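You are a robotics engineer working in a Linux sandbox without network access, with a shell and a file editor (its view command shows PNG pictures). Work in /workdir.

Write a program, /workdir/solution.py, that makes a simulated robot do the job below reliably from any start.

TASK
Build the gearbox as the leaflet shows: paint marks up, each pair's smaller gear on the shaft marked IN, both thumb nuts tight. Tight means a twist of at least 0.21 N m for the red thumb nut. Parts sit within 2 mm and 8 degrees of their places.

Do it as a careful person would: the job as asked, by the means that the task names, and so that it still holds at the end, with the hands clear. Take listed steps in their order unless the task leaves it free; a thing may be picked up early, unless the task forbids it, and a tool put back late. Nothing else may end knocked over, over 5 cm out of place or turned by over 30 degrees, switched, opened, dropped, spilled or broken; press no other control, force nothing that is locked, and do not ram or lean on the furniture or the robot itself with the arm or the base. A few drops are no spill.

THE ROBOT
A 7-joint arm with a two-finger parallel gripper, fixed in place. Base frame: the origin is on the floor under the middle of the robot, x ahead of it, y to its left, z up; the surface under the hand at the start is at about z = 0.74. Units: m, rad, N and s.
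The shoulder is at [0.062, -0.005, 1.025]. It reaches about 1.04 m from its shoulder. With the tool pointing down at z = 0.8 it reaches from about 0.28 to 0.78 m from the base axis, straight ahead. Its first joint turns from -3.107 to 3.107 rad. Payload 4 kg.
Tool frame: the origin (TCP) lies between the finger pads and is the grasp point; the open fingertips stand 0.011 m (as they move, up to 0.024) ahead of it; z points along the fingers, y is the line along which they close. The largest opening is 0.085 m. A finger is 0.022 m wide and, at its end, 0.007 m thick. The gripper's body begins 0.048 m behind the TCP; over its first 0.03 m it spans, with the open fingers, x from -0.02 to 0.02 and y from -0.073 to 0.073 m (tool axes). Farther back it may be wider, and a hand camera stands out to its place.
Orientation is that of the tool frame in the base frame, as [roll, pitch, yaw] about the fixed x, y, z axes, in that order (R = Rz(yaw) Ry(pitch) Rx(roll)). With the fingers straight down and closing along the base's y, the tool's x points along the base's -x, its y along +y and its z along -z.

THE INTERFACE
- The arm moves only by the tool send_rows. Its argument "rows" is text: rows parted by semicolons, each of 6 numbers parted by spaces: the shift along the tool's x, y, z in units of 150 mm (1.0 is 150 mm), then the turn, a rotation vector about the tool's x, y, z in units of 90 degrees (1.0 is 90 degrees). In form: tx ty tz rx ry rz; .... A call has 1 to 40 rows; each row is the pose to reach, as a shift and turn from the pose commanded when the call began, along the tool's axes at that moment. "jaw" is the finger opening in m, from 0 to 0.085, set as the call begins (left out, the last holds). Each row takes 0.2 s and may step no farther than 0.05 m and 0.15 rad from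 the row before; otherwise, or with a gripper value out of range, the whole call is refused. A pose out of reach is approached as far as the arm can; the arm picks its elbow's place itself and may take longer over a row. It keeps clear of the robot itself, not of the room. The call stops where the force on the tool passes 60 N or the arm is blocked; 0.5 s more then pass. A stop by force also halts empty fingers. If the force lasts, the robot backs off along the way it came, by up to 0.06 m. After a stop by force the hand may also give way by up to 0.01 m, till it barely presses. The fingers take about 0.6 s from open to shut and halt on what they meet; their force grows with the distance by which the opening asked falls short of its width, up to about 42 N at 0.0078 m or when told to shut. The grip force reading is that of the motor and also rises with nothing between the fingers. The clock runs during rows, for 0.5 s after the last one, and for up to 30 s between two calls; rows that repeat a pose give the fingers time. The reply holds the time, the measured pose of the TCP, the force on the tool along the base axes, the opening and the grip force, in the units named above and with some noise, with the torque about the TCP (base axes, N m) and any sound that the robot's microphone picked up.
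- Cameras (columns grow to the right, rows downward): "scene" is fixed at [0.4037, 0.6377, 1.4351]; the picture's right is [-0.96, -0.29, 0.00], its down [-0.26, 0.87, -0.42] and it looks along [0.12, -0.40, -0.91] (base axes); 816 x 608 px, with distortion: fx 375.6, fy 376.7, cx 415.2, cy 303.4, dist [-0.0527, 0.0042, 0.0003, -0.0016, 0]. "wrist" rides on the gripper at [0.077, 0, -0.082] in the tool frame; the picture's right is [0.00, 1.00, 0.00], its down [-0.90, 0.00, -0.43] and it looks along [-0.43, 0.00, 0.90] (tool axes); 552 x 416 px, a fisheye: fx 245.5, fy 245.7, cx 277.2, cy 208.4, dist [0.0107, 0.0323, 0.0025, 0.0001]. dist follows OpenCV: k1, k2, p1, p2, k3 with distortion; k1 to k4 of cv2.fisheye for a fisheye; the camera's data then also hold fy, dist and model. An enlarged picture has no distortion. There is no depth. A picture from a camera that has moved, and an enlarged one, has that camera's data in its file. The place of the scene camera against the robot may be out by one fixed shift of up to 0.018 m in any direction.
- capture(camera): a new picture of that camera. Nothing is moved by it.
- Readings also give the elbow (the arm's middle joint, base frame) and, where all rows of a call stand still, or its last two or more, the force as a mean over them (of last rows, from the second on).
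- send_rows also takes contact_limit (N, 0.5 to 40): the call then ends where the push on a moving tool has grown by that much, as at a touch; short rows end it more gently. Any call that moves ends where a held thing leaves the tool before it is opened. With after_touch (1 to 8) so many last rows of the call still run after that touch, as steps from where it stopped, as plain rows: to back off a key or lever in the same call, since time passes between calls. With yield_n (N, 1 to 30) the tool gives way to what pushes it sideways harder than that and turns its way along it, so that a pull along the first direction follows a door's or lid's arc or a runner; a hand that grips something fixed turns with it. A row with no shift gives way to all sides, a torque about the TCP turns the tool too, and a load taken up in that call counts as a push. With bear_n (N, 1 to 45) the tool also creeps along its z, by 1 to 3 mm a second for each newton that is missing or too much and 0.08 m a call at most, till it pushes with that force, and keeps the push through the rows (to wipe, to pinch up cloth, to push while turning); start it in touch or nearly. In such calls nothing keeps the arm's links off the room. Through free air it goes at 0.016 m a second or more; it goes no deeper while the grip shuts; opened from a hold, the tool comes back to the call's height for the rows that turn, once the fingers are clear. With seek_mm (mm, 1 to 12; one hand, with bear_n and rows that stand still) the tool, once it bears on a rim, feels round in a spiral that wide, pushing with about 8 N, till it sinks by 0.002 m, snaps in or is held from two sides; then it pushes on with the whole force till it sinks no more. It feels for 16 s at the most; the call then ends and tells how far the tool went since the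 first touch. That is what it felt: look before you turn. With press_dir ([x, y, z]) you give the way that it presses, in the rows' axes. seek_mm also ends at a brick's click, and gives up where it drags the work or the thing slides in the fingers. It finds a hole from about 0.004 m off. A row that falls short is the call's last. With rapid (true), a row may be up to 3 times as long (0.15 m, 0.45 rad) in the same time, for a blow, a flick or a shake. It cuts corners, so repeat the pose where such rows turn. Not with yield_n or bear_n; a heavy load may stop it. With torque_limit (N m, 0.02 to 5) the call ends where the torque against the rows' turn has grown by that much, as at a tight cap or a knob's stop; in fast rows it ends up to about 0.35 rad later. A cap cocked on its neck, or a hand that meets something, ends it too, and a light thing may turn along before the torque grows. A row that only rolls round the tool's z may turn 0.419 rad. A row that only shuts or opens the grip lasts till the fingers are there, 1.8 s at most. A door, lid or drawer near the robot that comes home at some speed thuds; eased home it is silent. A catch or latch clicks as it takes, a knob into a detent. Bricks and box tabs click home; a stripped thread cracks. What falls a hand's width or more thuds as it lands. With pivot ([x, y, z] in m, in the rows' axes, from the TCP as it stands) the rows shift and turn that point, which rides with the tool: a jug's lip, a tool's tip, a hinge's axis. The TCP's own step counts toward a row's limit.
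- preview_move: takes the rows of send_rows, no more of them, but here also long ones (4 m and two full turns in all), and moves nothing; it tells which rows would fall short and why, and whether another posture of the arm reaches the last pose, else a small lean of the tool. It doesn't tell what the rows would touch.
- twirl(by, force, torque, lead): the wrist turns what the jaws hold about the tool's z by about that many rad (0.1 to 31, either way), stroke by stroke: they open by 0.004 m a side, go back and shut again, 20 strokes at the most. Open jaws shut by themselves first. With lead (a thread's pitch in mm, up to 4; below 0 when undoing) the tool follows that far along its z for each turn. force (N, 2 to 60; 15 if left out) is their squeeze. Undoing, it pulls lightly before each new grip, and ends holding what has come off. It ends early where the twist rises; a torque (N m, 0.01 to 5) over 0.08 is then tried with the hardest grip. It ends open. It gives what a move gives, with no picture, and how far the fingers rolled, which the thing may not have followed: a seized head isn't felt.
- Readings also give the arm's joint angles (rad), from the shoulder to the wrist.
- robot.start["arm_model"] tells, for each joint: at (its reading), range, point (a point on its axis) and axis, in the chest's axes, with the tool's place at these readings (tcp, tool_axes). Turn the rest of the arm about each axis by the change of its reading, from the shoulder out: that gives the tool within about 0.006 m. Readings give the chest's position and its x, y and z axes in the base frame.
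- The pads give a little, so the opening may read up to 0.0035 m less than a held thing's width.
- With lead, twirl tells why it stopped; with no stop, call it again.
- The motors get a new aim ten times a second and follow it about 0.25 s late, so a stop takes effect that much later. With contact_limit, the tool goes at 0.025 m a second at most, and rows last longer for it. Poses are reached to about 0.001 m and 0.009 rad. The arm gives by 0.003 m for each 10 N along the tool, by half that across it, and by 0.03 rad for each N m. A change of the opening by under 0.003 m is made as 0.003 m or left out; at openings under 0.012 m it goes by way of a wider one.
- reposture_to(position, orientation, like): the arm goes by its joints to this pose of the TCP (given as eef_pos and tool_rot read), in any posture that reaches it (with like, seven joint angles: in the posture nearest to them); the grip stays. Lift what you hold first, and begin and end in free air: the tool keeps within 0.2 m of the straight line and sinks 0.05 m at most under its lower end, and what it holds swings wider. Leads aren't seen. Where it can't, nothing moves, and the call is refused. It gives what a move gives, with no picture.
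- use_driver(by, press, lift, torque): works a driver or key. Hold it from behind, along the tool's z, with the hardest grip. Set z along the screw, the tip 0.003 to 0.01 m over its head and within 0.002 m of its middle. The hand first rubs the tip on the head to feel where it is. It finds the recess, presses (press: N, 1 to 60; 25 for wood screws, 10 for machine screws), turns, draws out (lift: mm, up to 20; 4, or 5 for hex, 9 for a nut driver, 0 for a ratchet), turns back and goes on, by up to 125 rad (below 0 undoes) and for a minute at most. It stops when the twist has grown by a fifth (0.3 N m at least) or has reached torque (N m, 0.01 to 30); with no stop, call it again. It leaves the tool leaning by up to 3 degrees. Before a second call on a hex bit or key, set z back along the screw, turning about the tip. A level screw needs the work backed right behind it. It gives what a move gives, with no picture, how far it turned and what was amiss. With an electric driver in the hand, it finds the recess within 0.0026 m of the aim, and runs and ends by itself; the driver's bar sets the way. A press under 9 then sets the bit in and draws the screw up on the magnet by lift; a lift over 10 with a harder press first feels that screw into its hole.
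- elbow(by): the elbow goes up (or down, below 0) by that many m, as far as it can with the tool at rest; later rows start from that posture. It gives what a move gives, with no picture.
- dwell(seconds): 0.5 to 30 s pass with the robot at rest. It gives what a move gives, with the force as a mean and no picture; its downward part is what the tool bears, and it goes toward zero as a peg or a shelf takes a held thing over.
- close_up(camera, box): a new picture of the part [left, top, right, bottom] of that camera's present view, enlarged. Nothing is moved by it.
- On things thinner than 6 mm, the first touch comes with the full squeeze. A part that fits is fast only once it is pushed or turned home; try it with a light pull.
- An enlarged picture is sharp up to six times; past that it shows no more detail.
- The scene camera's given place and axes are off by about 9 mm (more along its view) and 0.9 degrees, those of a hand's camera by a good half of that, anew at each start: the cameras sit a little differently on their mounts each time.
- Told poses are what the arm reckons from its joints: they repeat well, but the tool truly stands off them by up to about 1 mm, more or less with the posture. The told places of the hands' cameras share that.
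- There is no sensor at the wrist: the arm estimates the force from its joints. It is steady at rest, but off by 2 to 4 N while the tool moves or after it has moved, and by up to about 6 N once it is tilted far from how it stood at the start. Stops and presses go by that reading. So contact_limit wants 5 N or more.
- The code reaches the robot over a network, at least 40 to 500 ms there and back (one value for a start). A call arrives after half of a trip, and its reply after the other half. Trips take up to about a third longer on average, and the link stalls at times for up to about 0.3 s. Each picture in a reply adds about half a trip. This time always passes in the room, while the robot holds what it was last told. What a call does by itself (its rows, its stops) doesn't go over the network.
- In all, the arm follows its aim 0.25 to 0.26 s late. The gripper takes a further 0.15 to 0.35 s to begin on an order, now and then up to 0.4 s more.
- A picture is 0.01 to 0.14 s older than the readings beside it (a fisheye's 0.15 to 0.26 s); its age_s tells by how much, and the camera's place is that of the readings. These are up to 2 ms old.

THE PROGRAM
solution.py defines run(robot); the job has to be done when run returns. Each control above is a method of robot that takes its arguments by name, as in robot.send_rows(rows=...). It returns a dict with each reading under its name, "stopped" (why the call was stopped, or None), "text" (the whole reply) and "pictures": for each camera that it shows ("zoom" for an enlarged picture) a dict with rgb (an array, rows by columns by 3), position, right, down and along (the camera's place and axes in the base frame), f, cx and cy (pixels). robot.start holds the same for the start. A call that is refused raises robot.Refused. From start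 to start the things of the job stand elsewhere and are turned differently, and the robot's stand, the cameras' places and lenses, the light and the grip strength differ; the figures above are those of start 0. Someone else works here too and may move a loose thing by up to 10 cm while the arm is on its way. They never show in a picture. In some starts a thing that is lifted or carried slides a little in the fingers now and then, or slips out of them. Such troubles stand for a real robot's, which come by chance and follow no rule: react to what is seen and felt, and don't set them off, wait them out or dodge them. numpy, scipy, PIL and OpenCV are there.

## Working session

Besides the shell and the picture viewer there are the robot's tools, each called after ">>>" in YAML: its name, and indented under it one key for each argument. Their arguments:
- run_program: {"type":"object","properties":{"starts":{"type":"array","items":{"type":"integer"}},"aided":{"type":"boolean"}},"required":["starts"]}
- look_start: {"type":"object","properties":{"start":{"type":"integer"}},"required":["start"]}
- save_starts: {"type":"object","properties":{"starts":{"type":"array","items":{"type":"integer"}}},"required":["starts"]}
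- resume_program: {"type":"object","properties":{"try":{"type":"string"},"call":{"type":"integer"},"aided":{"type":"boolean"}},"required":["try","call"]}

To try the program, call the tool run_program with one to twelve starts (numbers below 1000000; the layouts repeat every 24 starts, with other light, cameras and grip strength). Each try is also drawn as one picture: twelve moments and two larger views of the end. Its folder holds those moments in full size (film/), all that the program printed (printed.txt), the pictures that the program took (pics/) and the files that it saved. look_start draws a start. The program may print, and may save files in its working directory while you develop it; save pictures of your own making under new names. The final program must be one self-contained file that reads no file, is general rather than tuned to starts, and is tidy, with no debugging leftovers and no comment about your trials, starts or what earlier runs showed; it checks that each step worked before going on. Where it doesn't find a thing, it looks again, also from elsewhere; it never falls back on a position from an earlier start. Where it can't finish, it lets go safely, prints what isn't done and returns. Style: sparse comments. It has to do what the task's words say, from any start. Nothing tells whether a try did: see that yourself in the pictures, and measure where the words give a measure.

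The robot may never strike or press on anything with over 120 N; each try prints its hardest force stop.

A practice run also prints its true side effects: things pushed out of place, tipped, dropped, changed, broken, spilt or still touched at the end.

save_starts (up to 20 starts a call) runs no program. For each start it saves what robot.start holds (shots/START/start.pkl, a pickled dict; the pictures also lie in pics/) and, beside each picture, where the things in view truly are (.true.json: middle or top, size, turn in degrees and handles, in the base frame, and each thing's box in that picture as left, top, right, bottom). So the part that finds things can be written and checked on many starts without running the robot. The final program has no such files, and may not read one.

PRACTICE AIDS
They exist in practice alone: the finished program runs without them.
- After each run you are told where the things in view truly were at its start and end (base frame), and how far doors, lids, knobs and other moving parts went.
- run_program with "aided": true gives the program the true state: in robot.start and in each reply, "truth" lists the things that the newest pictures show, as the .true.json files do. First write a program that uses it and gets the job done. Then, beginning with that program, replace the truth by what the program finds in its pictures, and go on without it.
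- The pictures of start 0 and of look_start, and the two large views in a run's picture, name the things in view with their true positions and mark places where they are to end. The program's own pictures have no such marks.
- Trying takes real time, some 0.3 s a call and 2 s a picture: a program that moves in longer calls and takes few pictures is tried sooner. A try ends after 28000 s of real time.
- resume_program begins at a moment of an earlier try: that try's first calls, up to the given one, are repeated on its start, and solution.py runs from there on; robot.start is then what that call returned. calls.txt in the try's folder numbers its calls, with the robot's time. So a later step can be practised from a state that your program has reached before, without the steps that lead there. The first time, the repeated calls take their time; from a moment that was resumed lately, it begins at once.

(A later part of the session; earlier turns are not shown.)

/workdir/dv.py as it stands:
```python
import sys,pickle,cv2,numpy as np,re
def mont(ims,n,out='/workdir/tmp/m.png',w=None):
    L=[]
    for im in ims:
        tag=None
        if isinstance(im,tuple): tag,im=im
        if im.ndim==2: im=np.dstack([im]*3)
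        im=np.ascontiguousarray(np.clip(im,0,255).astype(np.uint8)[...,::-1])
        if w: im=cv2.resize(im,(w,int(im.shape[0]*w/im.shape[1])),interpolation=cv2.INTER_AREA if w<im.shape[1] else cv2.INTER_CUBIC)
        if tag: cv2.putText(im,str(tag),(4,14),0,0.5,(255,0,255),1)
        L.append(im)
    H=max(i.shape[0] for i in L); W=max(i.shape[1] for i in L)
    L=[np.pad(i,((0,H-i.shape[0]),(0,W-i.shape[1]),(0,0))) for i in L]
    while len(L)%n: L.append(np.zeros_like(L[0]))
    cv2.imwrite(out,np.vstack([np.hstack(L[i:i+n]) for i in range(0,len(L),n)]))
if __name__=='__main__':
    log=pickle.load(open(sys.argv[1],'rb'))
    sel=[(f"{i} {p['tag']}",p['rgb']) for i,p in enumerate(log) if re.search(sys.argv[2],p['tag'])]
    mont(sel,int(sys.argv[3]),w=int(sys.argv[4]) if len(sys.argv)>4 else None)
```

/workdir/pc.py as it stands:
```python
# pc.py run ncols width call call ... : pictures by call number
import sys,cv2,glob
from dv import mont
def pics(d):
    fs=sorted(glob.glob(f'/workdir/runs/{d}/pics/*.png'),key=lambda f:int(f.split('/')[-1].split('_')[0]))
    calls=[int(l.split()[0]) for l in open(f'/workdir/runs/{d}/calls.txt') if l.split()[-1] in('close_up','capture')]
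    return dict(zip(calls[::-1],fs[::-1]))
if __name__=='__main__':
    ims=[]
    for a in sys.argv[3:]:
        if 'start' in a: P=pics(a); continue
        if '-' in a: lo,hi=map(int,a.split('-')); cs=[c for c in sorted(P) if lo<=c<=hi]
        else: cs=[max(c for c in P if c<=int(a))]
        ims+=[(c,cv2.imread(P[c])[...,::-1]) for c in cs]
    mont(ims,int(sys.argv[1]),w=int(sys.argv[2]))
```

>>> run_program:
  starts: [0,5]
  aided: true

```text
start 0: the program ran to its end; ended at 512 s after 294 calls; force stops 0; side effects: none; picture: runs/021_start0/film.png
truly, at the start (base frame, m): gearbox end plate middle [0.544, 0.297, 0.806], turned -50.0 degrees; bronze bush middle [0.597, 0.067, 0.748], turned -45.0 degrees; bronze bush middle [0.706, 0.032, 0.748], turned -135.0 degrees; small red marked gear middle [0.239, 0.319, 0.746], turned 107.0 degrees; large red marked gear middle [0.317, 0.598, 0.75], turned -127.0 degrees; small yellow marked gear middle [0.107, 0.508, 0.746], turned 72.0 degrees; large yellow marked gear middle [0.375, 0.403, 0.75], turned -45.0 degrees; small green marked gear middle [0.325, 0.34, 0.75], turned -45.0 degrees; large green marked gear middle [0.249, 0.522, 0.75], turned 8.0 degrees; small blue marked gear middle [0.273, 0.385, 0.75], turned 123.0 degrees; large blue marked gear middle [0.384, 0.634, 0.746], turned -139.0 degrees; white marked gear middle [0.311, 0.467, 0.75], turned -45.0 degrees; white marked gear middle [0.502, 0.506, 0.746], turned -30.0 degrees; black spacer middle [0.64, 0.025, 0.75], turned -45.0 degrees; black spacer middle [0.782, -0.028, 0.75], turned 149.0 degrees; bearing plate middle [0.776, 0.13, 0.758], turned -44.0 degrees
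truly, at the end (base frame, m): gearbox end plate middle [0.544, 0.297, 0.806], turned -50.0 degrees; bronze bush middle [0.496, 0.322, 0.768], turned -90.0 degrees; bronze bush middle [0.714, 0.053, 0.748], turned -67.0 degrees; small red marked gear middle [0.239, 0.319, 0.746], turned 107.0 degrees; large red marked gear middle [0.317, 0.598, 0.75], turned -127.0 degrees; small yellow marked gear middle [0.517, 0.273, 0.77], turned -130.0 degrees; large yellow marked gear middle [0.38, 0.405, 0.75], turned -66.0 degrees; small green marked gear middle [0.321, 0.342, 0.75], turned -42.0 degrees; large green marked gear middle [0.249, 0.522, 0.75], turned 8.0 degrees; small blue marked gear middle [0.271, 0.389, 0.75], turned 112.0 degrees; large blue marked gear middle [0.513, 0.217, 0.753], turned 97.0 degrees; white marked gear middle [0.29, 0.445, 0.75], turned -131.0 degrees; white marked gear middle [0.502, 0.506, 0.746], turned -30.0 degrees; black spacer middle [0.603, 0.281, 0.77], turned -73.0 degrees; black spacer middle [0.78, -0.036, 0.753], turned -64.0 degrees; bearing plate middle [0.776, 0.13, 0.758], turned -44.0 degrees

start 5: the program ran to its end; ended at 583 s after 305 calls; force stops 0; side effects: none; picture: runs/021_start5/film.png
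truly, at the start (base frame, m): gearbox end plate middle [0.597, 0.352, 0.806], turned -52.0 degrees; bronze bush middle [0.633, 0.103, 0.748], turned -45.0 degrees; bronze bush middle [0.679, 0.149, 0.748], turned -45.0 degrees; small red marked gear middle [0.262, 0.446, 0.75], turned -10.0 degrees; large red marked gear middle [0.341, 0.624, 0.75], turned -45.0 degrees; small yellow marked gear middle [0.148, 0.461, 0.746], turned 148.0 degrees; large yellow marked gear middle [0.41, 0.439, 0.75], turned -45.0 degrees; small green marked gear middle [0.36, 0.375, 0.75], turned -45.0 degrees; large green marked gear middle [0.246, 0.557, 0.75], turned 84.0 degrees; small blue marked gear middle [0.249, 0.375, 0.746], turned 53.0 degrees; large blue marked gear middle [0.463, 0.631, 0.746], turned 75.0 degrees; white marked gear middle [0.346, 0.502, 0.75], turned -45.0 degrees; white marked gear middle [0.468, 0.497, 0.75], turned -45.0 degrees; black spacer middle [0.675, 0.06, 0.75], turned -45.0 degrees; black spacer middle [0.91, -0.035, 0.746], turned -110.0 degrees; bearing plate middle [0.806, 0.149, 0.758], turned -45.0 degrees
truly, at the end (base frame, m): gearbox end plate middle [0.597, 0.352, 0.806], turned -52.0 degrees; bronze bush middle [0.551, 0.379, 0.768], turned -81.0 degrees; bronze bush middle [0.687, 0.172, 0.753], turned 74.0 degrees; small red marked gear middle [0.253, 0.452, 0.75], turned -34.0 degrees; large red marked gear middle [0.341, 0.624, 0.75], turned -45.0 degrees; small yellow marked gear middle [0.57, 0.331, 0.77], turned -40.0 degrees; large yellow marked gear middle [0.391, 0.415, 0.75], turned -133.0 degrees; small green marked gear middle [0.325, 0.382, 0.762], turned 177.0 degrees; large green marked gear middle [0.246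, 0.557, 0.75], turned 84.0 degrees; small blue marked gear middle [0.249, 0.375, 0.746], turned 53.0 degrees; large blue marked gear middle [0.558, 0.287, 0.754], turned -25.0 degrees; white marked gear middle [0.328, 0.484, 0.75], turned -114.0 degrees; white marked gear middle [0.468, 0.497, 0.75], turned -45.0 degrees; black spacer middle [0.687, 0.046, 0.75], turned -57.0 degrees; black spacer middle [0.656, 0.334, 0.77], turned -175.0 degrees; bearing plate middle [0.806, 0.149, 0.758], turned -45.0 degrees
```

```bash
cd /workdir; for s in 0 5; do grep -E "TURN|truth|low |UNFOLD|POSTURE|STOP|down" runs/021_start$s/out.txt | sed 's/marked //g; s/; the comm.*//' | cut -c1-190; done; python3 pc.py 7 250 021_start0 $(grep truth runs/021_start0/out.txt | sed 's/\[\([0-9]*\)\].*/\1/' | awk '{print $1-1}') 021_start5 $(grep truth runs/021_start5/out.txt | sed 's/\[\([0-9]*\)\].*/\1/' | awk '{print $1-1}')
```

```text
[39] seen small yellow gear [0.1058 0.5075 0.754 ] 0.9267 True
[39] seen large yellow gear [0.3731 0.4025 0.754 ] 0.8359 True
[46]  down [-0.3407  0.3385 -0.313 ] None [-2.4  0.4 -2.1]
[49] POSTURE [1.916, 1.023, 0.644, 1.798, 0.798, 0.806, -3.03] 1.241
[50] POSTURE [1.922, 1.023, 0.654, 1.824, 0.808, 0.785, -3.046] 1.241
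[50]  low 0.797 0.8492 None [-2.1  2.  -2.5]
[51] POSTURE [1.922, 1.023, 0.654, 1.824, 0.808, 0.785, -3.046] 1.241
[53] POSTURE [1.953, 0.853, 0.707, 1.82, 0.798, 0.885, -3.054] 1.298
[53] TURN large yellow gear [0.3737 0.4024 0.7571] 0.9028 True
[54] POSTURE [1.946, 0.88, 0.698, 1.751, 0.745, 0.935, -3.065] 1.29
[54] UNFOLD [1.946, 0.88, 0.698, 1.751, 0.745, 0.935, -3.065]
[60] truth [('large yellow gear', [0.38, 0.405, 0.75], 0)]
[65] POSTURE [-0.454, 1.379, -1.011, 1.957, -0.052, 0.515, 1.95] 1.111
[66] POSTURE [-0.449, 1.414, -0.991, 1.944, -0.035, 0.504, 1.965] 1.096
[67] POSTURE [-0.445, 1.452, -0.97, 1.929, -0.014, 0.496, 1.983] 1.08
[67]  down [ 0.1507 -0.3645 -0.07  ] None [0.6 0.6 3.3]
[68] POSTURE [-0.443, 1.452, -0.97, 1.923, -0.014, 0.504, 1.983] 1.08
[69] POSTURE [-0.442, 1.454, -0.97, 1.923, -0.012, 0.504, 1.984] 1.079
[69] TURN small green gear [0.3246 0.3387 0.7571] 0.9062 False
[74] POSTURE [-0.499, 1.482, -1.145, 1.95, 0.29, 0.539, 1.623] 1.068
[75] POSTURE [-0.496, 1.515, -1.121, 1.941, 0.309, 0.529, 1.642] 1.054
[76] POSTURE [-0.492, 1.548, -1.096, 1.925, 0.328, 0.524, 1.662] 1.04
[76]  down [ 0.6537 -0.1512  0.0873] None [2.  0.1 2.5]
[77] POSTURE [-0.492, 1.548, -1.096, 1.925, 0.328, 0.522, 1.662] 1.04
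[78] POSTURE [-0.492, 1.548, -1.096, 1.925, 0.328, 0.522, 1.662] 1.04
[78] TURN small green gear [0.3226 0.34   0.7575] 0.8958 False
[78] UNFOLD [-0.492, 1.548, -1.096, 1.925, 0.328, 0.522, 1.662]
[79] POSTURE [-0.607, 1.045, -1.567, 1.855, -0.002, 0.857, 1.337] 1.241
[84] truth [('small green gear', [0.321, 0.342, 0.75], 0), ('small blue gear', [0.273, 0.385, 0.75], 0)]
[89] POSTURE [-0.162, 1.517, -1.178, 1.768, 0.283, 0.478, 1.532] 1.053
[90] POSTURE [-0.161, 1.55, -1.162, 1.758, 0.298, 0.471, 1.55] 1.04
[91] POSTURE [-0.154, 1.585, -1.148, 1.731, 0.312, 0.482, 1.574] 1.025
[91]  down [0.0665 0.897  0.3269] None [2.7 0.4 2.8]
[92] POSTURE [-0.157, 1.585, -1.148, 1.735, 0.314, 0.48, 1.574] 1.025
[93] POSTURE [-0.175, 1.421, -1.236, 1.791, 0.246, 0.515, 1.473] 1.094
[94] POSTURE [0.023, 2.201, -2.304, 1.81, 1.522, 1.407, 3.058] 0.781
[95] POSTURE [-0.016, 2.199, -2.231, 1.827, 1.522, 1.358, 3.056] 0.7819
[95]  low 0.8176 0.8384 None [2.6 0.5 1.8]
[96] POSTURE [-0.016, 2.197, -2.231, 1.827, 1.522, 1.358, 3.056] 0.7819
[97] POSTURE [-0.042, 1.962, -2.178, 1.829, 1.367, 1.255, 2.939] 0.8691
[98] POSTURE [0.152, 2.129, -2.532, 1.836, 1.536, 1.56, 3.056] 0.805
[98] TURN white gear [0.3104 0.4659 0.7551] 0.5938 True
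[98] UNFOLD [0.152, 2.129, -2.532, 1.836, 1.536, 1.56, 3.056]
[99] STOP send_rows stopped in row 1: the arm was blocked
[99] POSTURE [0.192, 2.14, -2.602, 1.831, 1.56, 1.618, 3.058] 0.8012
[100] STOP send_rows stopped in row 2: the arm was blocked (upper arm on something outside)
[100] POSTURE [0.239, 2.114, -2.693, 1.833, 1.58, 1.682, 3.044] 0.8099
[104] truth [('white gear', [0.29, 0.445, 0.75], 180)]
[109] POSTURE [1.939, 0.836, 0.017, 2.229, 1.187, 1.115, -3.058] 1.307
[109] UNFOLD [1.939, 0.836, 0.017, 2.229, 1.187, 1.115, -3.058]
[111] POSTURE [0.489, 0.625, -1.169, 1.309, 0.571, 1.555, -0.468] 1.369
[113] POSTURE [1.937, 0.836, 0.014, 2.232, 1.19, 1.119, -3.061] 1.307
[114] POSTURE [1.936, 0.84, 0.014, 2.232, 1.194, 1.117, -3.063] 1.306
[115] POSTURE [1.936, 0.843, 0.014, 2.232, 1.194, 1.115, -3.067] 1.305
[115]  down [ 0.6 -0.8 86.7] None [-0.9  1.2 -1.7]
[115] TURN small red gear [0.2377 0.318  0.754 ] 0.9896 False
[116] UNFOLD [1.927, 0.702, 0.0, 2.236, 1.141, 1.175, -2.932]
[118] POSTURE [0.581, 0.534, -0.915, 1.306, 0.417, 1.497, -0.342] 1.39
[124] POSTURE [1.937, 0.838, 0.019, 2.229, 1.19, 1.112, -3.058] 1.306
[124] UNFOLD [1.937, 0.838, 0.019, 2.229, 1.19, 1.112, -3.058]
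[126] POSTURE [0.48, 0.639, -1.196, 1.304, 0.588, 1.571, -0.485] 1.366
[128] POSTURE [1.937, 0.841, 0.017, 2.229, 1.189, 1.119, -3.06] 1.305
[129] POSTURE [1.936, 0.84, 0.017, 2.229, 1.19, 1.119, -3.06] 1.306
[130] POSTURE [1.936, 0.843, 0.017, 2.229, 1.19, 1.117, -3.061] 1.305
[130]  down [ 1.  -0.4 88.5] None [-0.6  0.3 -0.6]
[130] TURN small red gear [0.2383 0.3182 0.753 ] 0.9896 False
[131] UNFOLD [1.927, 0.702, 0.003, 2.234, 1.141, 1.176, -2.93]
[133] POSTURE [0.567, 0.539, -0.942, 1.309, 0.433, 1.499, -0.358] 1.388
[137] truth [('small red gear', [0.239, 0.319, 0.746], 0)]
[142] POSTURE [-0.284, 1.395, -1.04, 1.934, 0.002, 0.52, 1.883] 1.104
[143] POSTURE [-0.279, 1.431, -1.019, 1.922, 0.021, 0.508, 1.901] 1.088
[144] POSTURE [-0.276, 1.468, -1.0, 1.908, 0.038, 0.499, 1.916] 1.074
[144]  down [-0.1444  0.4443  0.4094] None [ 2.3 -0.8  4. ]
[145] POSTURE [-0.272, 1.466, -1.0, 1.897, 0.04, 0.515, 1.918] 1.074
[146] POSTURE [-0.272, 1.466, -1.0, 1.897, 0.04, 0.515, 1.918] 1.074
[146] TURN small blue gear [0.2721 0.3849 0.7589] 0.8542 False
[151] POSTURE [-0.351, 1.485, -1.134, 2.005, 0.307, 0.417, 1.576] 1.067
[152] POSTURE [-0.344, 1.518, -1.11, 1.99, 0.326, 0.408, 1.593] 1.053
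[153] POSTURE [-0.34, 1.555, -1.086, 1.974, 0.347, 0.403, 1.613] 1.037
[153]  down [ 0.3396  0.608  -0.2387] None [3.4 1.4 4.1]
[154] POSTURE [-0.347, 1.56, -1.089, 1.976, 0.347, 0.401, 1.614] 1.035
[155] POSTURE [-0.347, 1.562, -1.089, 1.976, 0.347, 0.4, 1.616] 1.034
[155] TURN small blue gear [0.2711 0.3867 0.7558] 0.9271 False
[155] UNFOLD [-0.347, 1.562, -1.089, 1.976, 0.347, 0.4, 1.616]
[156] POSTURE [-0.469, 1.025, -1.571, 1.911, -0.007, 0.74, 1.297] 1.249
[161] truth [('small green gear', [0.321, 0.342, 0.75], 0), ('small blue gear', [0.271, 0.389, 0.75], 0), ('white gear', [0.29, 0.445, 0.75], 180)]
[166] POSTURE [-0.86, 1.358, -0.873, 1.384, -0.408, 0.675, 1.988] 1.118
[167] POSTURE [-0.857, 1.391, -0.871, 1.374, -0.4, 0.667, 2.007] 1.105
[168] POSTURE [-0.853, 1.428, -0.864, 1.356, -0.389, 0.663, 2.026] 1.09
[168]  down [ 0.7308 -1.0438 -0.0913] None [1.9 1.6 1.1]
[169] POSTURE [-0.853, 1.426, -0.866, 1.36, -0.391, 0.66, 2.026] 1.09
[170] POSTURE [-0.853, 1.426, -0.866, 1.36, -0.391, 0.66, 2.026] 1.09
[170] TURN bronze bush [0.7047 0.0316 0.7534] 0.7604 False
[175] POSTURE [-0.817, 1.419, -0.949, 1.234, -0.202, 0.819, 1.854] 1.094
[176] POSTURE [-0.812, 1.449, -0.944, 1.223, -0.195, 0.812, 1.871] 1.081
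[177] POSTURE [-0.808, 1.48, -0.939, 1.211, -0.187, 0.806, 1.89] 1.068
[177]  down [-0.0889  0.0414  0.5066] None [ 1.1 -0.1  2.5]
[178] POSTURE [-0.808, 1.482, -0.939, 1.211, -0.187, 0.805, 1.89] 1.068
[179] POSTURE [-0.81, 1.482, -0.939, 1.21, -0.187, 0.806, 1.89] 1.068
[179] TURN bronze bush [0.7111 0.0433 0.7546] 0.8333 False
[182] truth [('bronze bush', [0.714, 0.053, 0.748], 0)]
[187] POSTURE [0.721, 1.37, 0.829, 1.091, 0.401, 0.838, -1.866] 1.104
[188] POSTURE [0.716, 1.401, 0.827, 1.075, 0.396, 0.834, -1.883] 1.091
[189] POSTURE [0.719, 1.431, 0.829, 1.075, 0.393, 0.813, -1.904] 1.079
[189]  down [-0.0507  0.2057  0.3754] None [-3.4  0.3 -2.5]
[190] POSTURE [0.719, 1.431, 0.829, 1.075, 0.393, 0.813, -1.904] 1.078
[191] POSTURE [0.719, 1.431, 0.829, 1.075, 0.393, 0.813, -1.904] 1.078
[191] TURN black spacer [ 0.781  -0.0279  0.7583] 0.5625 False
[196] POSTURE [0.686, 1.365, 0.808, 1.087, 0.428, 0.838, -1.876] 1.106
[197] POSTURE [0.682, 1.396, 0.806, 1.073, 0.422, 0.833, -1.895] 1.093
[198] POSTURE [0.679, 1.431, 0.805, 1.056, 0.415, 0.829, -1.915] 1.079
[198]  down [ 0.0819 -0.1798 -0.1748] None [-6.4  0.7 -1.4]
[199] POSTURE [0.679, 1.431, 0.805, 1.056, 0.415, 0.829, -1.913] 1.079
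[200] POSTURE [0.695, 1.278, 0.819, 1.112, 0.433, 0.86, -1.812] 1.142
[201] POSTURE [0.841, 1.583, 1.525, 1.121, -0.56, 0.901, -3.061] 1.013
[202] POSTURE [0.838, 1.721, 1.613, 1.093, -0.723, 0.929, -3.061] 0.955
[202]  low 0.7998 0.7993 None [-3.7  1.4 -1.4]
[203] POSTURE [0.838, 1.719, 1.613, 1.094, -0.721, 0.927, -3.06] 0.9561
[204] POSTURE [0.845, 1.588, 1.635, 1.126, -0.674, 0.955, -2.962] 1.011
[205] POSTURE [0.661, 1.957, 2.513, 1.119, -1.525, 1.461, -3.061] 0.8629
[205] TURN black spacer [ 0.7823 -0.0456  0.7567] 0.5833 True
[205] UNFOLD [0.661, 1.957, 2.513, 1.119, -1.525, 1.461, -3.061]
[206] POSTURE [0.668, 1.946, 2.485, 1.114, -1.504, 1.445, -3.063] 0.8672
[207] POSTURE [0.661, 1.953, 2.513, 1.121, -1.524, 1.463, -3.06] 0.8641
[211] truth [('black spacer', [0.78, -0.036, 0.753], 90)]
[215] TURN thumb nut [ 0.8705 -0.0766  0.755 ] 1 False
[219] TURN thumb nut [ 0.871  -0.0766  0.7562] 0.9271 False
[222] truth []
[227] POSTURE [-1.012, 1.47, -1.08, 1.356, -0.002, 0.749, 1.738] 1.073
[228] POSTURE [-1.011, 1.499, -1.072, 1.346, 0.009, 0.744, 1.758] 1.06
[229] POSTURE [-1.004, 1.534, -1.065, 1.326, 0.017, 0.738, 1.777] 1.046
[229]  down [ 0.4271  0.0535 -0.194 ] None [ 1.1 -1.1  3.4]
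[230] POSTURE [-1.007, 1.539, -1.068, 1.33, 0.019, 0.737, 1.785] 1.044
[231] POSTURE [-1.025, 1.382, -1.11, 1.384, -0.026, 0.77, 1.684] 1.109
[232] POSTURE [-1.079, 1.677, -1.59, 1.381, 0.724, 0.904, 2.993] 0.9861
[233] POSTURE [-1.075, 1.789, -1.599, 1.356, 0.815, 0.911, 3.023] 0.9401
[233]  low 0.7998 0.7999 None [-0.1  1.7  1.7]
[234] POSTURE [-1.073, 1.789, -1.6, 1.354, 0.813, 0.911, 3.025] 0.9401
[235] POSTURE [-1.075, 1.655, -1.648, 1.384, 0.752, 0.939, 2.927] 0.996
[236] POSTURE [-0.785, 2.093, -2.569, 1.395, 1.553, 1.562, 3.063] 0.8179
[236] TURN ball bearing [ 0.6813 -0.0181  0.7558] 0.9167 True
[236] UNFOLD [-0.785, 2.093, -2.569, 1.395, 1.553, 1.562, 3.063]
[237] POSTURE [-0.716, 2.119, -2.709, 1.391, 1.635, 1.655, 3.065] 0.8082
[238] POSTURE [-0.702, 2.128, -2.737, 1.395, 1.653, 1.674, 3.063] 0.805
[242] truth [('black spacer', [0.64, 0.025, 0.75], 0)]
[244] grasp small yellow gear [0.1073 0.5065 0.754 ] 0.2789 60 0 0.0414
[248]  down [-0.3635 -0.1409  0.7356] None [-0.7  0.2 -0.6]
[255] truth [('gearbox end plate', [0.544, 0.297, 0.806], 0), ('small yellow gear', [0.517, 0.273, 0.77], 0)]
[261]  down [ 0.5074 -0.0071 -0.0818] None [ 0.2  1.3 -0.8]
[268] truth [('gearbox end plate', [0.544, 0.297, 0.806], 0), ('small yellow gear', [0.517, 0.273, 0.77], 0), ('large blue gear', [0.513, 0.217, 0.753], 19)]
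[274]  down [-0.5525 -0.4925 -0.1583] None [0.2 0.3 0.3]
[281] truth [('gearbox end plate', [0.544, 0.297, 0.806], 0), ('bronze bush', [0.496, 0.322, 0.768], 0), ('small yellow gear', [0.517, 0.273, 0.77], 0)]
[287]  down [-0.5989  0.1625 -0.5972] None [1.2 0.2 0.9]
[294] truth [('gearbox end plate', [0.544, 0.297, 0.806], 0), ('black spacer', [0.603, 0.281, 0.77], 0)]
[1] POSTURE [-0.504, 0.332, -0.874, 1.539, 0.258, 1.389, 2.751] 1.424
[39] seen small yellow gear [0.1486 0.4597 0.754 ] 0.9103 False
[39] seen large yellow gear [0.4096 0.4382 0.754 ] 0.8252 True
[44] POSTURE [-0.291, 1.569, -1.25, 1.669, 0.41, 0.536, 1.415] 1.031
[45] POSTURE [-0.288, 1.6, -1.234, 1.658, 0.424, 0.531, 1.435] 1.018
[46] POSTURE [-0.283, 1.63, -1.218, 1.639, 0.435, 0.531, 1.45] 1.006
[46]  down [-0.1953 -0.1667 -0.6428] None [-1.1 -3.4 -2.5]
[47] POSTURE [-0.283, 1.63, -1.218, 1.639, 0.435, 0.531, 1.45] 1.006
[48] POSTURE [-0.297, 1.468, -1.292, 1.693, 0.367, 0.559, 1.353] 1.074
[49] POSTURE [-0.068, 2.192, -2.368, 1.707, 1.555, 1.429, 3.051] 0.7829
[50] POSTURE [-0.103, 2.201, -2.302, 1.721, 1.545, 1.382, 3.065] 0.7799
[50]  low 0.8171 0.837 None [-0.1 -1.7 -1.5]
[51] POSTURE [-0.103, 2.201, -2.304, 1.719, 1.545, 1.384, 3.065] 0.781
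[52] POSTURE [-0.134, 1.983, -2.238, 1.723, 1.398, 1.299, 2.948] 0.8608
[53] POSTURE [0.007, 2.101, -2.508, 1.733, 1.548, 1.518, 3.061] 0.8151
[53] TURN large yellow gear [0.4103 0.4381 0.756 ] 0.8542 True
[53] UNFOLD [0.007, 2.101, -2.508, 1.733, 1.548, 1.518, 3.061]
[54] POSTURE [0.129, 2.155, -2.714, 1.728, 1.641, 1.681, 3.06] 0.795
[55] POSTURE [0.127, 2.155, -2.714, 1.728, 1.641, 1.681, 3.06] 0.795
[59] truth [('large yellow gear', [0.391, 0.415, 0.75], 180)]
[64] POSTURE [-0.435, 1.47, -1.124, 1.906, 0.187, 0.431, 1.649] 1.073
[65] POSTURE [-0.431, 1.504, -1.105, 1.892, 0.206, 0.424, 1.669] 1.058
[66] POSTURE [-0.428, 1.541, -1.086, 1.878, 0.223, 0.417, 1.688] 1.043
[66]  down [-0.3294  0.2909 -0.5599] None [-1.  -3.3 -2.8]
[67] POSTURE [-0.428, 1.532, -1.082, 1.883, 0.225, 0.41, 1.684] 1.047
[68] POSTURE [-0.447, 1.354, -1.182, 1.932, 0.122, 0.461, 1.604] 1.121
[69] POSTURE [-0.298, 2.201, -2.217, 1.937, 1.454, 1.374, 3.058] 0.7809
[70] POSTURE [-0.351, 2.199, -2.129, 1.955, 1.457, 1.314, 3.06] 0.7819
[70]  low 0.8178 0.8382 None [ 0.1 -3.3 -1.3]
[71] POSTURE [-0.349, 2.197, -2.131, 1.953, 1.457, 1.316, 3.06] 0.7819
[72] POSTURE [-0.361, 1.948, -2.107, 1.955, 1.293, 1.196, 2.948] 0.8749
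[73] POSTURE [-0.028, 2.201, -2.67, 1.976, 1.524, 1.695, 3.058] 0.7788
[73] TURN small green gear [0.3606 0.3747 0.7573] 0.9375 True
[73] UNFOLD [-0.028, 2.201, -2.67, 1.976, 1.524, 1.695, 3.058]
[74] POSTURE [-0.033, 2.196, -2.669, 1.96, 1.518, 1.7, 3.063] 0.7811
[75] POSTURE [0.01, 2.201, -2.731, 1.97, 1.543, 1.752, 3.056] 0.779
[79] truth [('large yellow gear', [0.391, 0.415, 0.75], 180), ('small green gear', [0.325, 0.382, 0.762], 90)]
[84] POSTURE [-0.08, 1.515, -1.161, 1.609, 0.188, 0.538, 1.6] 1.054
[85] POSTURE [-0.077, 1.548, -1.15, 1.595, 0.201, 0.534, 1.618] 1.04
[86] POSTURE [-0.073, 1.569, -1.136, 1.583, 0.211, 0.527, 1.63] 1.031
[86]  down [ 1.6 -0.4  2.5] None [-1.1 -3.9  2.5]
[86] TURN white gear [0.3465 0.5017 0.751 ] 0.6042 False
[86] UNFOLD [-0.073, 1.569, -1.136, 1.583, 0.211, 0.527, 1.63]
[87] POSTURE [-0.124, 1.052, -1.386, 1.524, -0.002, 0.815, 1.297] 1.239
[94] POSTURE [-0.072, 1.482, -1.133, 1.613, 0.112, 0.534, 1.651] 1.068
[95] POSTURE [-0.068, 1.515, -1.122, 1.599, 0.124, 0.531, 1.67] 1.054
[96] POSTURE [-0.065, 1.548, -1.108, 1.587, 0.138, 0.524, 1.688] 1.04
[96]  down [ 0.5579  0.1013 -0.1385] None [-3.6 -4.5 -1.4]
[97] POSTURE [-0.063, 1.546, -1.108, 1.585, 0.138, 0.527, 1.686] 1.041
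[98] POSTURE [-0.08, 1.388, -1.173, 1.634, 0.082, 0.567, 1.585] 1.107
[99] POSTURE [0.106, 2.175, -2.361, 1.646, 1.541, 1.407, 3.056] 0.7889
[100] POSTURE [0.082, 2.201, -2.321, 1.672, 1.56, 1.381, 3.058] 0.781
[100]  low 0.8172 0.8333 None [-1.9 -3.3 -0.7]
[101] POSTURE [0.082, 2.204, -2.323, 1.67, 1.555, 1.379, 3.06] 0.7802
[102] POSTURE [0.047, 1.983, -2.244, 1.674, 1.408, 1.297, 2.941] 0.861
[103] POSTURE [0.243, 2.126, -2.611, 1.679, 1.606, 1.59, 3.058] 0.8058
[103] TURN white gear [0.3468 0.5016 0.7555] 0.6771 True
[103] UNFOLD [0.243, 2.126, -2.611, 1.679, 1.606, 1.59, 3.058]
[104] POSTURE [0.276, 2.142, -2.67, 1.681, 1.634, 1.634, 3.061] 0.7999
[105] POSTURE [0.276, 2.14, -2.669, 1.681, 1.632, 1.634, 3.058] 0.801
[109] truth [('white gear', [0.328, 0.484, 0.75], 180)]
[115] POSTURE [1.574, 1.093, -0.309, 1.878, 1.485, 1.388, -2.962] 1.22
[116] POSTURE [1.578, 1.131, -0.298, 1.866, 1.499, 1.382, -2.985] 1.206
[116]  down [ 0.6 -0.1  1.5] None [-1.1 -1.2  1.2]
[117] POSTURE [1.578, 1.133, -0.298, 1.866, 1.501, 1.379, -2.99] 1.205
[119] POSTURE [1.902, 0.888, 0.171, 1.936, 1.237, 1.044, -3.061] 1.289
[120] POSTURE [1.923, 0.895, 0.201, 1.946, 1.232, 1.019, -3.067] 1.287
[120]  low 0.7995 0.8499 None [-2.8 -0.8 -0.5]
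[121] POSTURE [1.922, 0.895, 0.201, 1.948, 1.232, 1.019, -3.067] 1.287
[123] POSTURE [2.026, 0.723, 0.354, 1.939, 1.1, 1.019, -3.054] 1.339
[123] TURN small red gear [0.2626 0.446  0.7573] 0.875 True
[124] POSTURE [2.011, 0.74, 0.318, 1.88, 1.073, 1.068, -3.053] 1.334
[124] UNFOLD [2.011, 0.74, 0.318, 1.88, 1.073, 1.068, -3.053]
[125] POSTURE [2.011, 0.712, 0.318, 1.878, 1.068, 1.084, -3.025] 1.342
[126] POSTURE [2.011, 0.712, 0.318, 1.878, 1.07, 1.084, -3.025] 1.342
[130] truth [('small red gear', [0.253, 0.452, 0.75], 0)]
[137] POSTURE [1.909, 1.004, 0.075, 2.08, 1.286, 1.054, -3.063] 1.25
[138] POSTURE [1.908, 1.005, 0.075, 2.08, 1.29, 1.051, -3.065] 1.25
[139] POSTURE [1.908, 1.005, 0.075, 2.08, 1.29, 1.051, -3.065] 1.25
[139]  down [ 0.1 -0.1 33.3] None [-1.1 -2.4  0.7]
[139] TURN small blue gear [0.2491 0.3744 0.7521] 0.9479 False
[140] UNFOLD [1.868, 0.672, 0.019, 2.108, 1.185, 1.197, -2.759]
[148] POSTURE [1.897, 1.002, 0.059, 2.077, 1.29, 1.07, -3.056] 1.251
[149] POSTURE [1.897, 1.007, 0.059, 2.077, 1.292, 1.066, -3.06] 1.249
[150] POSTURE [1.911, 1.007, 0.079, 2.077, 1.285, 1.052, -3.054] 1.249
[150]  down [ 0.1  0.1 33.1] None [-1.  -1.5 -1. ]
[150] TURN small blue gear [0.2492 0.3749 0.7525] 0.9792 False
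[151] UNFOLD [1.892, 0.686, 0.056, 2.108, 1.18, 1.173, -2.761]
[157] truth [('small blue gear', [0.249, 0.375, 0.746], 0)]
[162] POSTURE [-0.656, 1.368, -0.871, 1.306, -0.33, 0.803, 1.955] 1.115
[163] POSTURE [-0.651, 1.401, -0.867, 1.292, -0.323, 0.796, 1.972] 1.1
[164] POSTURE [-0.648, 1.435, -0.862, 1.281, -0.314, 0.787, 1.991] 1.087
[164]  down [-0.0562 -0.0561  0.2529] None [-3.8 -2.2 -3.1]
[165] POSTURE [-0.649, 1.435, -0.862, 1.281, -0.314, 0.785, 1.993] 1.087
[166] POSTURE [-0.649, 1.435, -0.862, 1.281, -0.314, 0.785, 1.993] 1.087
[166] TURN bronze bush [0.6787 0.1487 0.7545] 0.8438 False
[171] POSTURE [-0.679, 1.445, -1.016, 1.283, -0.105, 0.789, 1.801] 1.083
[172] POSTURE [-0.675, 1.475, -1.011, 1.271, -0.098, 0.784, 1.82] 1.07
[173] POSTURE [-0.67, 1.508, -1.004, 1.255, -0.087, 0.778, 1.84] 1.056
[173]  down [0.0883 0.0687 0.0253] None [-1.5 -0.5 -1.5]
[174] POSTURE [-0.67, 1.508, -1.004, 1.257, -0.089, 0.777, 1.838] 1.057
[175] POSTURE [-0.686, 1.354, -1.038, 1.304, -0.124, 0.815, 1.738] 1.12
[176] POSTURE [-0.759, 1.663, -1.571, 1.306, 0.672, 0.915, 3.039] 0.9921
[177] POSTURE [-0.754, 1.775, -1.587, 1.281, 0.761, 0.918, 3.068] 0.9461
[177]  low 0.7998 0.7996 None [-1.2 -0.8 -0.1]
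[178] POSTURE [-0.754, 1.773, -1.585, 1.281, 0.761, 0.918, 3.068] 0.9461
[179] POSTURE [-0.756, 1.648, -1.639, 1.311, 0.719, 0.955, 2.964] 0.999
[180] POSTURE [-0.422, 2.098, -2.693, 1.33, 1.632, 1.625, 3.063] 0.8161
[180] TURN bronze bush [0.6806 0.1579 0.7534] 0.9167 True
[180] UNFOLD [-0.422, 2.098, -2.693, 1.33, 1.632, 1.625, 3.063]
[181] POSTURE [-0.422, 2.094, -2.691, 1.325, 1.63, 1.623, 3.067] 0.8171
[182] POSTURE [-0.424, 2.087, -2.686, 1.332, 1.637, 1.627, 3.058] 0.8192
[186] truth [('bronze bush', [0.687, 0.172, 0.753], 90)]
[191] POSTURE [1.1, 1.321, 0.942, 1.527, 0.34, 0.618, -1.95] 1.124
[192] POSTURE [1.096, 1.356, 0.935, 1.515, 0.33, 0.611, -1.967] 1.11
[193] POSTURE [1.093, 1.393, 0.929, 1.501, 0.316, 0.602, -1.986] 1.094
[193]  down [-0.2798 -0.0937 -0.1836] None [-1.3 -2.3 -0.7]
[194] POSTURE [1.093, 1.393, 0.929, 1.501, 0.316, 0.602, -1.986] 1.094
[195] POSTURE [1.093, 1.393, 0.929, 1.501, 0.316, 0.602, -1.986] 1.094
[195] TURN black spacer [0.6751 0.0598 0.7574] 0.9896 False
[202]  down [-0.0839  0.0904 -0.1801] None [-3.7 -0.6 -1.9]
[204] TURN black spacer [0.6819 0.0525 0.7584] 0.9479 False
[207] truth [('black spacer', [0.687, 0.046, 0.75], 0)]
[212] POSTURE [-0.735, 1.576, -1.253, 1.14, 0.246, 0.866, 1.553] 1.029
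[213] POSTURE [-0.737, 1.607, -1.25, 1.131, 0.251, 0.857, 1.583] 1.015
[214] POSTURE [-0.731, 1.637, -1.243, 1.119, 0.258, 0.853, 1.606] 1.003
[214]  down [ 0.044  -0.0974  0.2418] None [-3.4 -2.1 -0.6]
[215] POSTURE [-0.731, 1.637, -1.243, 1.119, 0.258, 0.853, 1.604] 1.003
[216] POSTURE [-0.749, 1.494, -1.285, 1.178, 0.244, 0.874, 1.482] 1.063
[217] POSTURE [-0.761, 1.684, -1.641, 1.178, 0.731, 0.983, 3.025] 0.983
[218] POSTURE [-0.754, 1.803, -1.679, 1.154, 0.836, 0.993, 3.058] 0.9341
[218]  low 0.7995 0.7997 None [-1.1 -1.6 -2.3]
[219] POSTURE [-0.754, 1.803, -1.679, 1.154, 0.836, 0.993, 3.058] 0.9341
[220] POSTURE [-0.759, 1.672, -1.705, 1.183, 0.78, 1.021, 2.96] 0.9891
[221] POSTURE [-0.525, 2.014, -2.545, 1.196, 1.546, 1.508, 3.056] 0.8481
[221] TURN thumb nut [0.7234 0.1105 0.76  ] 1 True
[221] UNFOLD [-0.525, 2.014, -2.545, 1.196, 1.546, 1.508, 3.056]
[222] POSTURE [-0.476, 2.035, -2.66, 1.19, 1.625, 1.578, 3.058] 0.8391
[223] POSTURE [-0.478, 2.035, -2.655, 1.203, 1.628, 1.576, 3.054] 0.8391
[227] truth []
[232] POSTURE [-0.641, 1.457, -0.864, 0.927, -0.286, 0.974, 1.836] 1.077
[233] POSTURE [-0.637, 1.487, -0.864, 0.915, -0.283, 0.969, 1.857] 1.065
[234] POSTURE [-0.632, 1.52, -0.86, 0.895, -0.278, 0.967, 1.876] 1.051
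[234]  down [ 0.1004  0.6741 -0.2624] None [-2.2 -2.6 -0.1]
[235] POSTURE [-0.632, 1.52, -0.86, 0.897, -0.279, 0.965, 1.874] 1.051
[236] POSTURE [-0.649, 1.372, -0.873, 0.956, -0.297, 0.993, 1.775] 1.113
[237] POSTURE [-0.719, 1.728, -1.761, 0.949, 0.81, 1.107, 3.056] 0.9661
[238] POSTURE [-0.688, 1.873, -1.939, 0.922, 1.03, 1.168, 3.056] 0.9049
[238]  low 0.7997 0.7999 None [-2.2 -0.4 -2.9]
[239] POSTURE [-0.688, 1.873, -1.939, 0.922, 1.03, 1.166, 3.056] 0.9049
[240] POSTURE [-0.693, 1.758, -1.965, 0.958, 1.004, 1.203, 2.937] 0.952
[241] POSTURE [-0.52, 1.944, -2.599, 0.97, 1.569, 1.511, 3.058] 0.8741
[241] TURN ball bearing [0.7754 0.0554 0.7559] 0.9375 True
[241] UNFOLD [-0.52, 1.944, -2.599, 0.97, 1.569, 1.511, 3.058]
[242] POSTURE [-0.49, 1.957, -2.683, 0.969, 1.635, 1.553, 3.058] 0.8691
[243] POSTURE [-0.494, 1.96, -2.679, 0.983, 1.639, 1.55, 3.056] 0.8679
[247] truth []
[249] grasp small yellow gear [0.1487 0.4608 0.754 ] 0.1797 60 0 0.0414
[253]  down [-0.0492  0.0784 -0.0414] None [-0.9 -0.3 -0.7]
[260] truth [('gearbox end plate', [0.597, 0.352, 0.806], 0), ('small yellow gear', [0.57, 0.331, 0.77], 0)]
[266]  down [-0.0094 -0.0687 -0.2739] None [-1.2 -2.3 -2.3]
[273] truth [('gearbox end plate', [0.597, 0.352, 0.806], 0), ('small yellow gear', [0.57, 0.331, 0.77], 0), ('large blue gear', [0.558, 0.287, 0.754], 22)]
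[279]  down [ 0.4335 -0.2973  0.075 ] None [-0.4 -1.1 -1.8]
[286] truth [('gearbox end plate', [0.597, 0.352, 0.806], 0), ('bronze bush', [0.551, 0.379, 0.768], 0), ('small yellow gear', [0.57, 0.331, 0.77], 0)]
[298]  down [-0.6  0.1 -1.7] None [-0.8 -1.5 -1. ]
[305] truth [('gearbox end plate', [0.597, 0.352, 0.806], 0), ('black spacer', [0.656, 0.334, 0.77], 0)]
```

View /workdir/tmp/m.png

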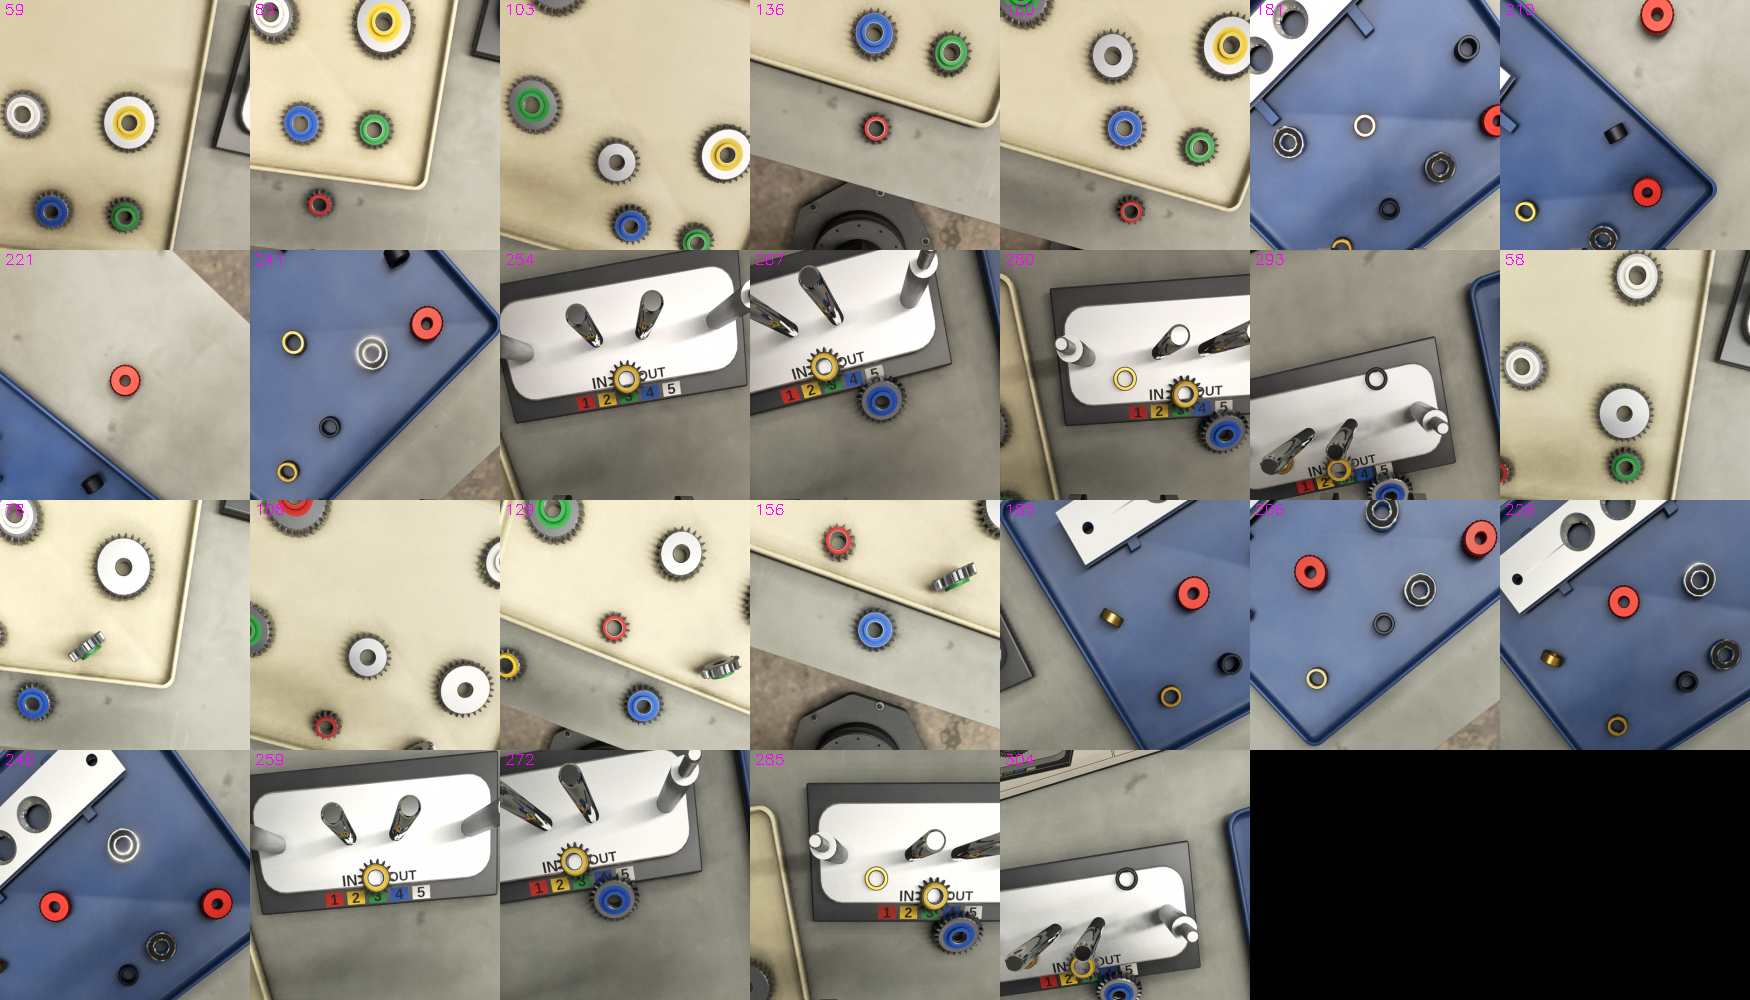

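```bash
cd /workdir; ls; wc -l src/*; cat mk.sh ev.sh ed.py
```

```text
__pycache__
d1.py
d2.py
d3.py
d4.py
d5.py
d6.py
dev.py
dv.py
e1.py
ed.py
ev.sh
geo0.py
geo1.py
geo2.py
geo3.py
lib0.py
mk.sh
mont.py
pc.py
pics
pv.py
runs
shots
solution.py
src
start0
tmp
vis0.py
  418 src/a_core.py
   83 src/b_gearbox.py
  189 src/c_rings.py
  606 src/d_job.py
   28 src/t_fall.py
   24 src/t_h.py
   30 src/t_slip.py
   36 src/t_survey.py
   32 src/z_debug.py
 1446 total
#!/bin/bash
cd /workdir
if [ "$1" = final ]; then cat src/[a-m]_*.py | grep -v 'trace(' > solution.py; else cat src/[a-m]_*.py src/z_debug.py $1 > solution.py; fi
python3 -m py_compile solution.py
#!/bin/bash
for d in runs/$1*; do echo "== $d"; grep -E "STOP|LOST|AGAIN|SHOVE|SETTLE|TROUBLE|DONE|NOT SEEN|not there|SOUND|box again|STRAY|UNFOLD|POSTURE|HELD|RIGHT" $d/out.txt | grep -v twirl | sed 's/; the commanded pose.*//' | cut -c1-170; done
def sub(f,a,b,cnt=1):
    s=open(f).read(); assert s.count(a)>=1,(f,a); open(f,'w').write(s.replace(a,b) if cnt==0 else s.replace(a,b,cnt))
def between(f,a,b,new):
    s=open(f).read(); i=s.index(a); j=s.index(b,i) if b else len(s); open(f,'w').write(s[:i]+new+s[j:])
A='src/a_core.py'; B='src/b_gearbox.py'; C='src/c_rings.py'; D='src/d_job.py'
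```

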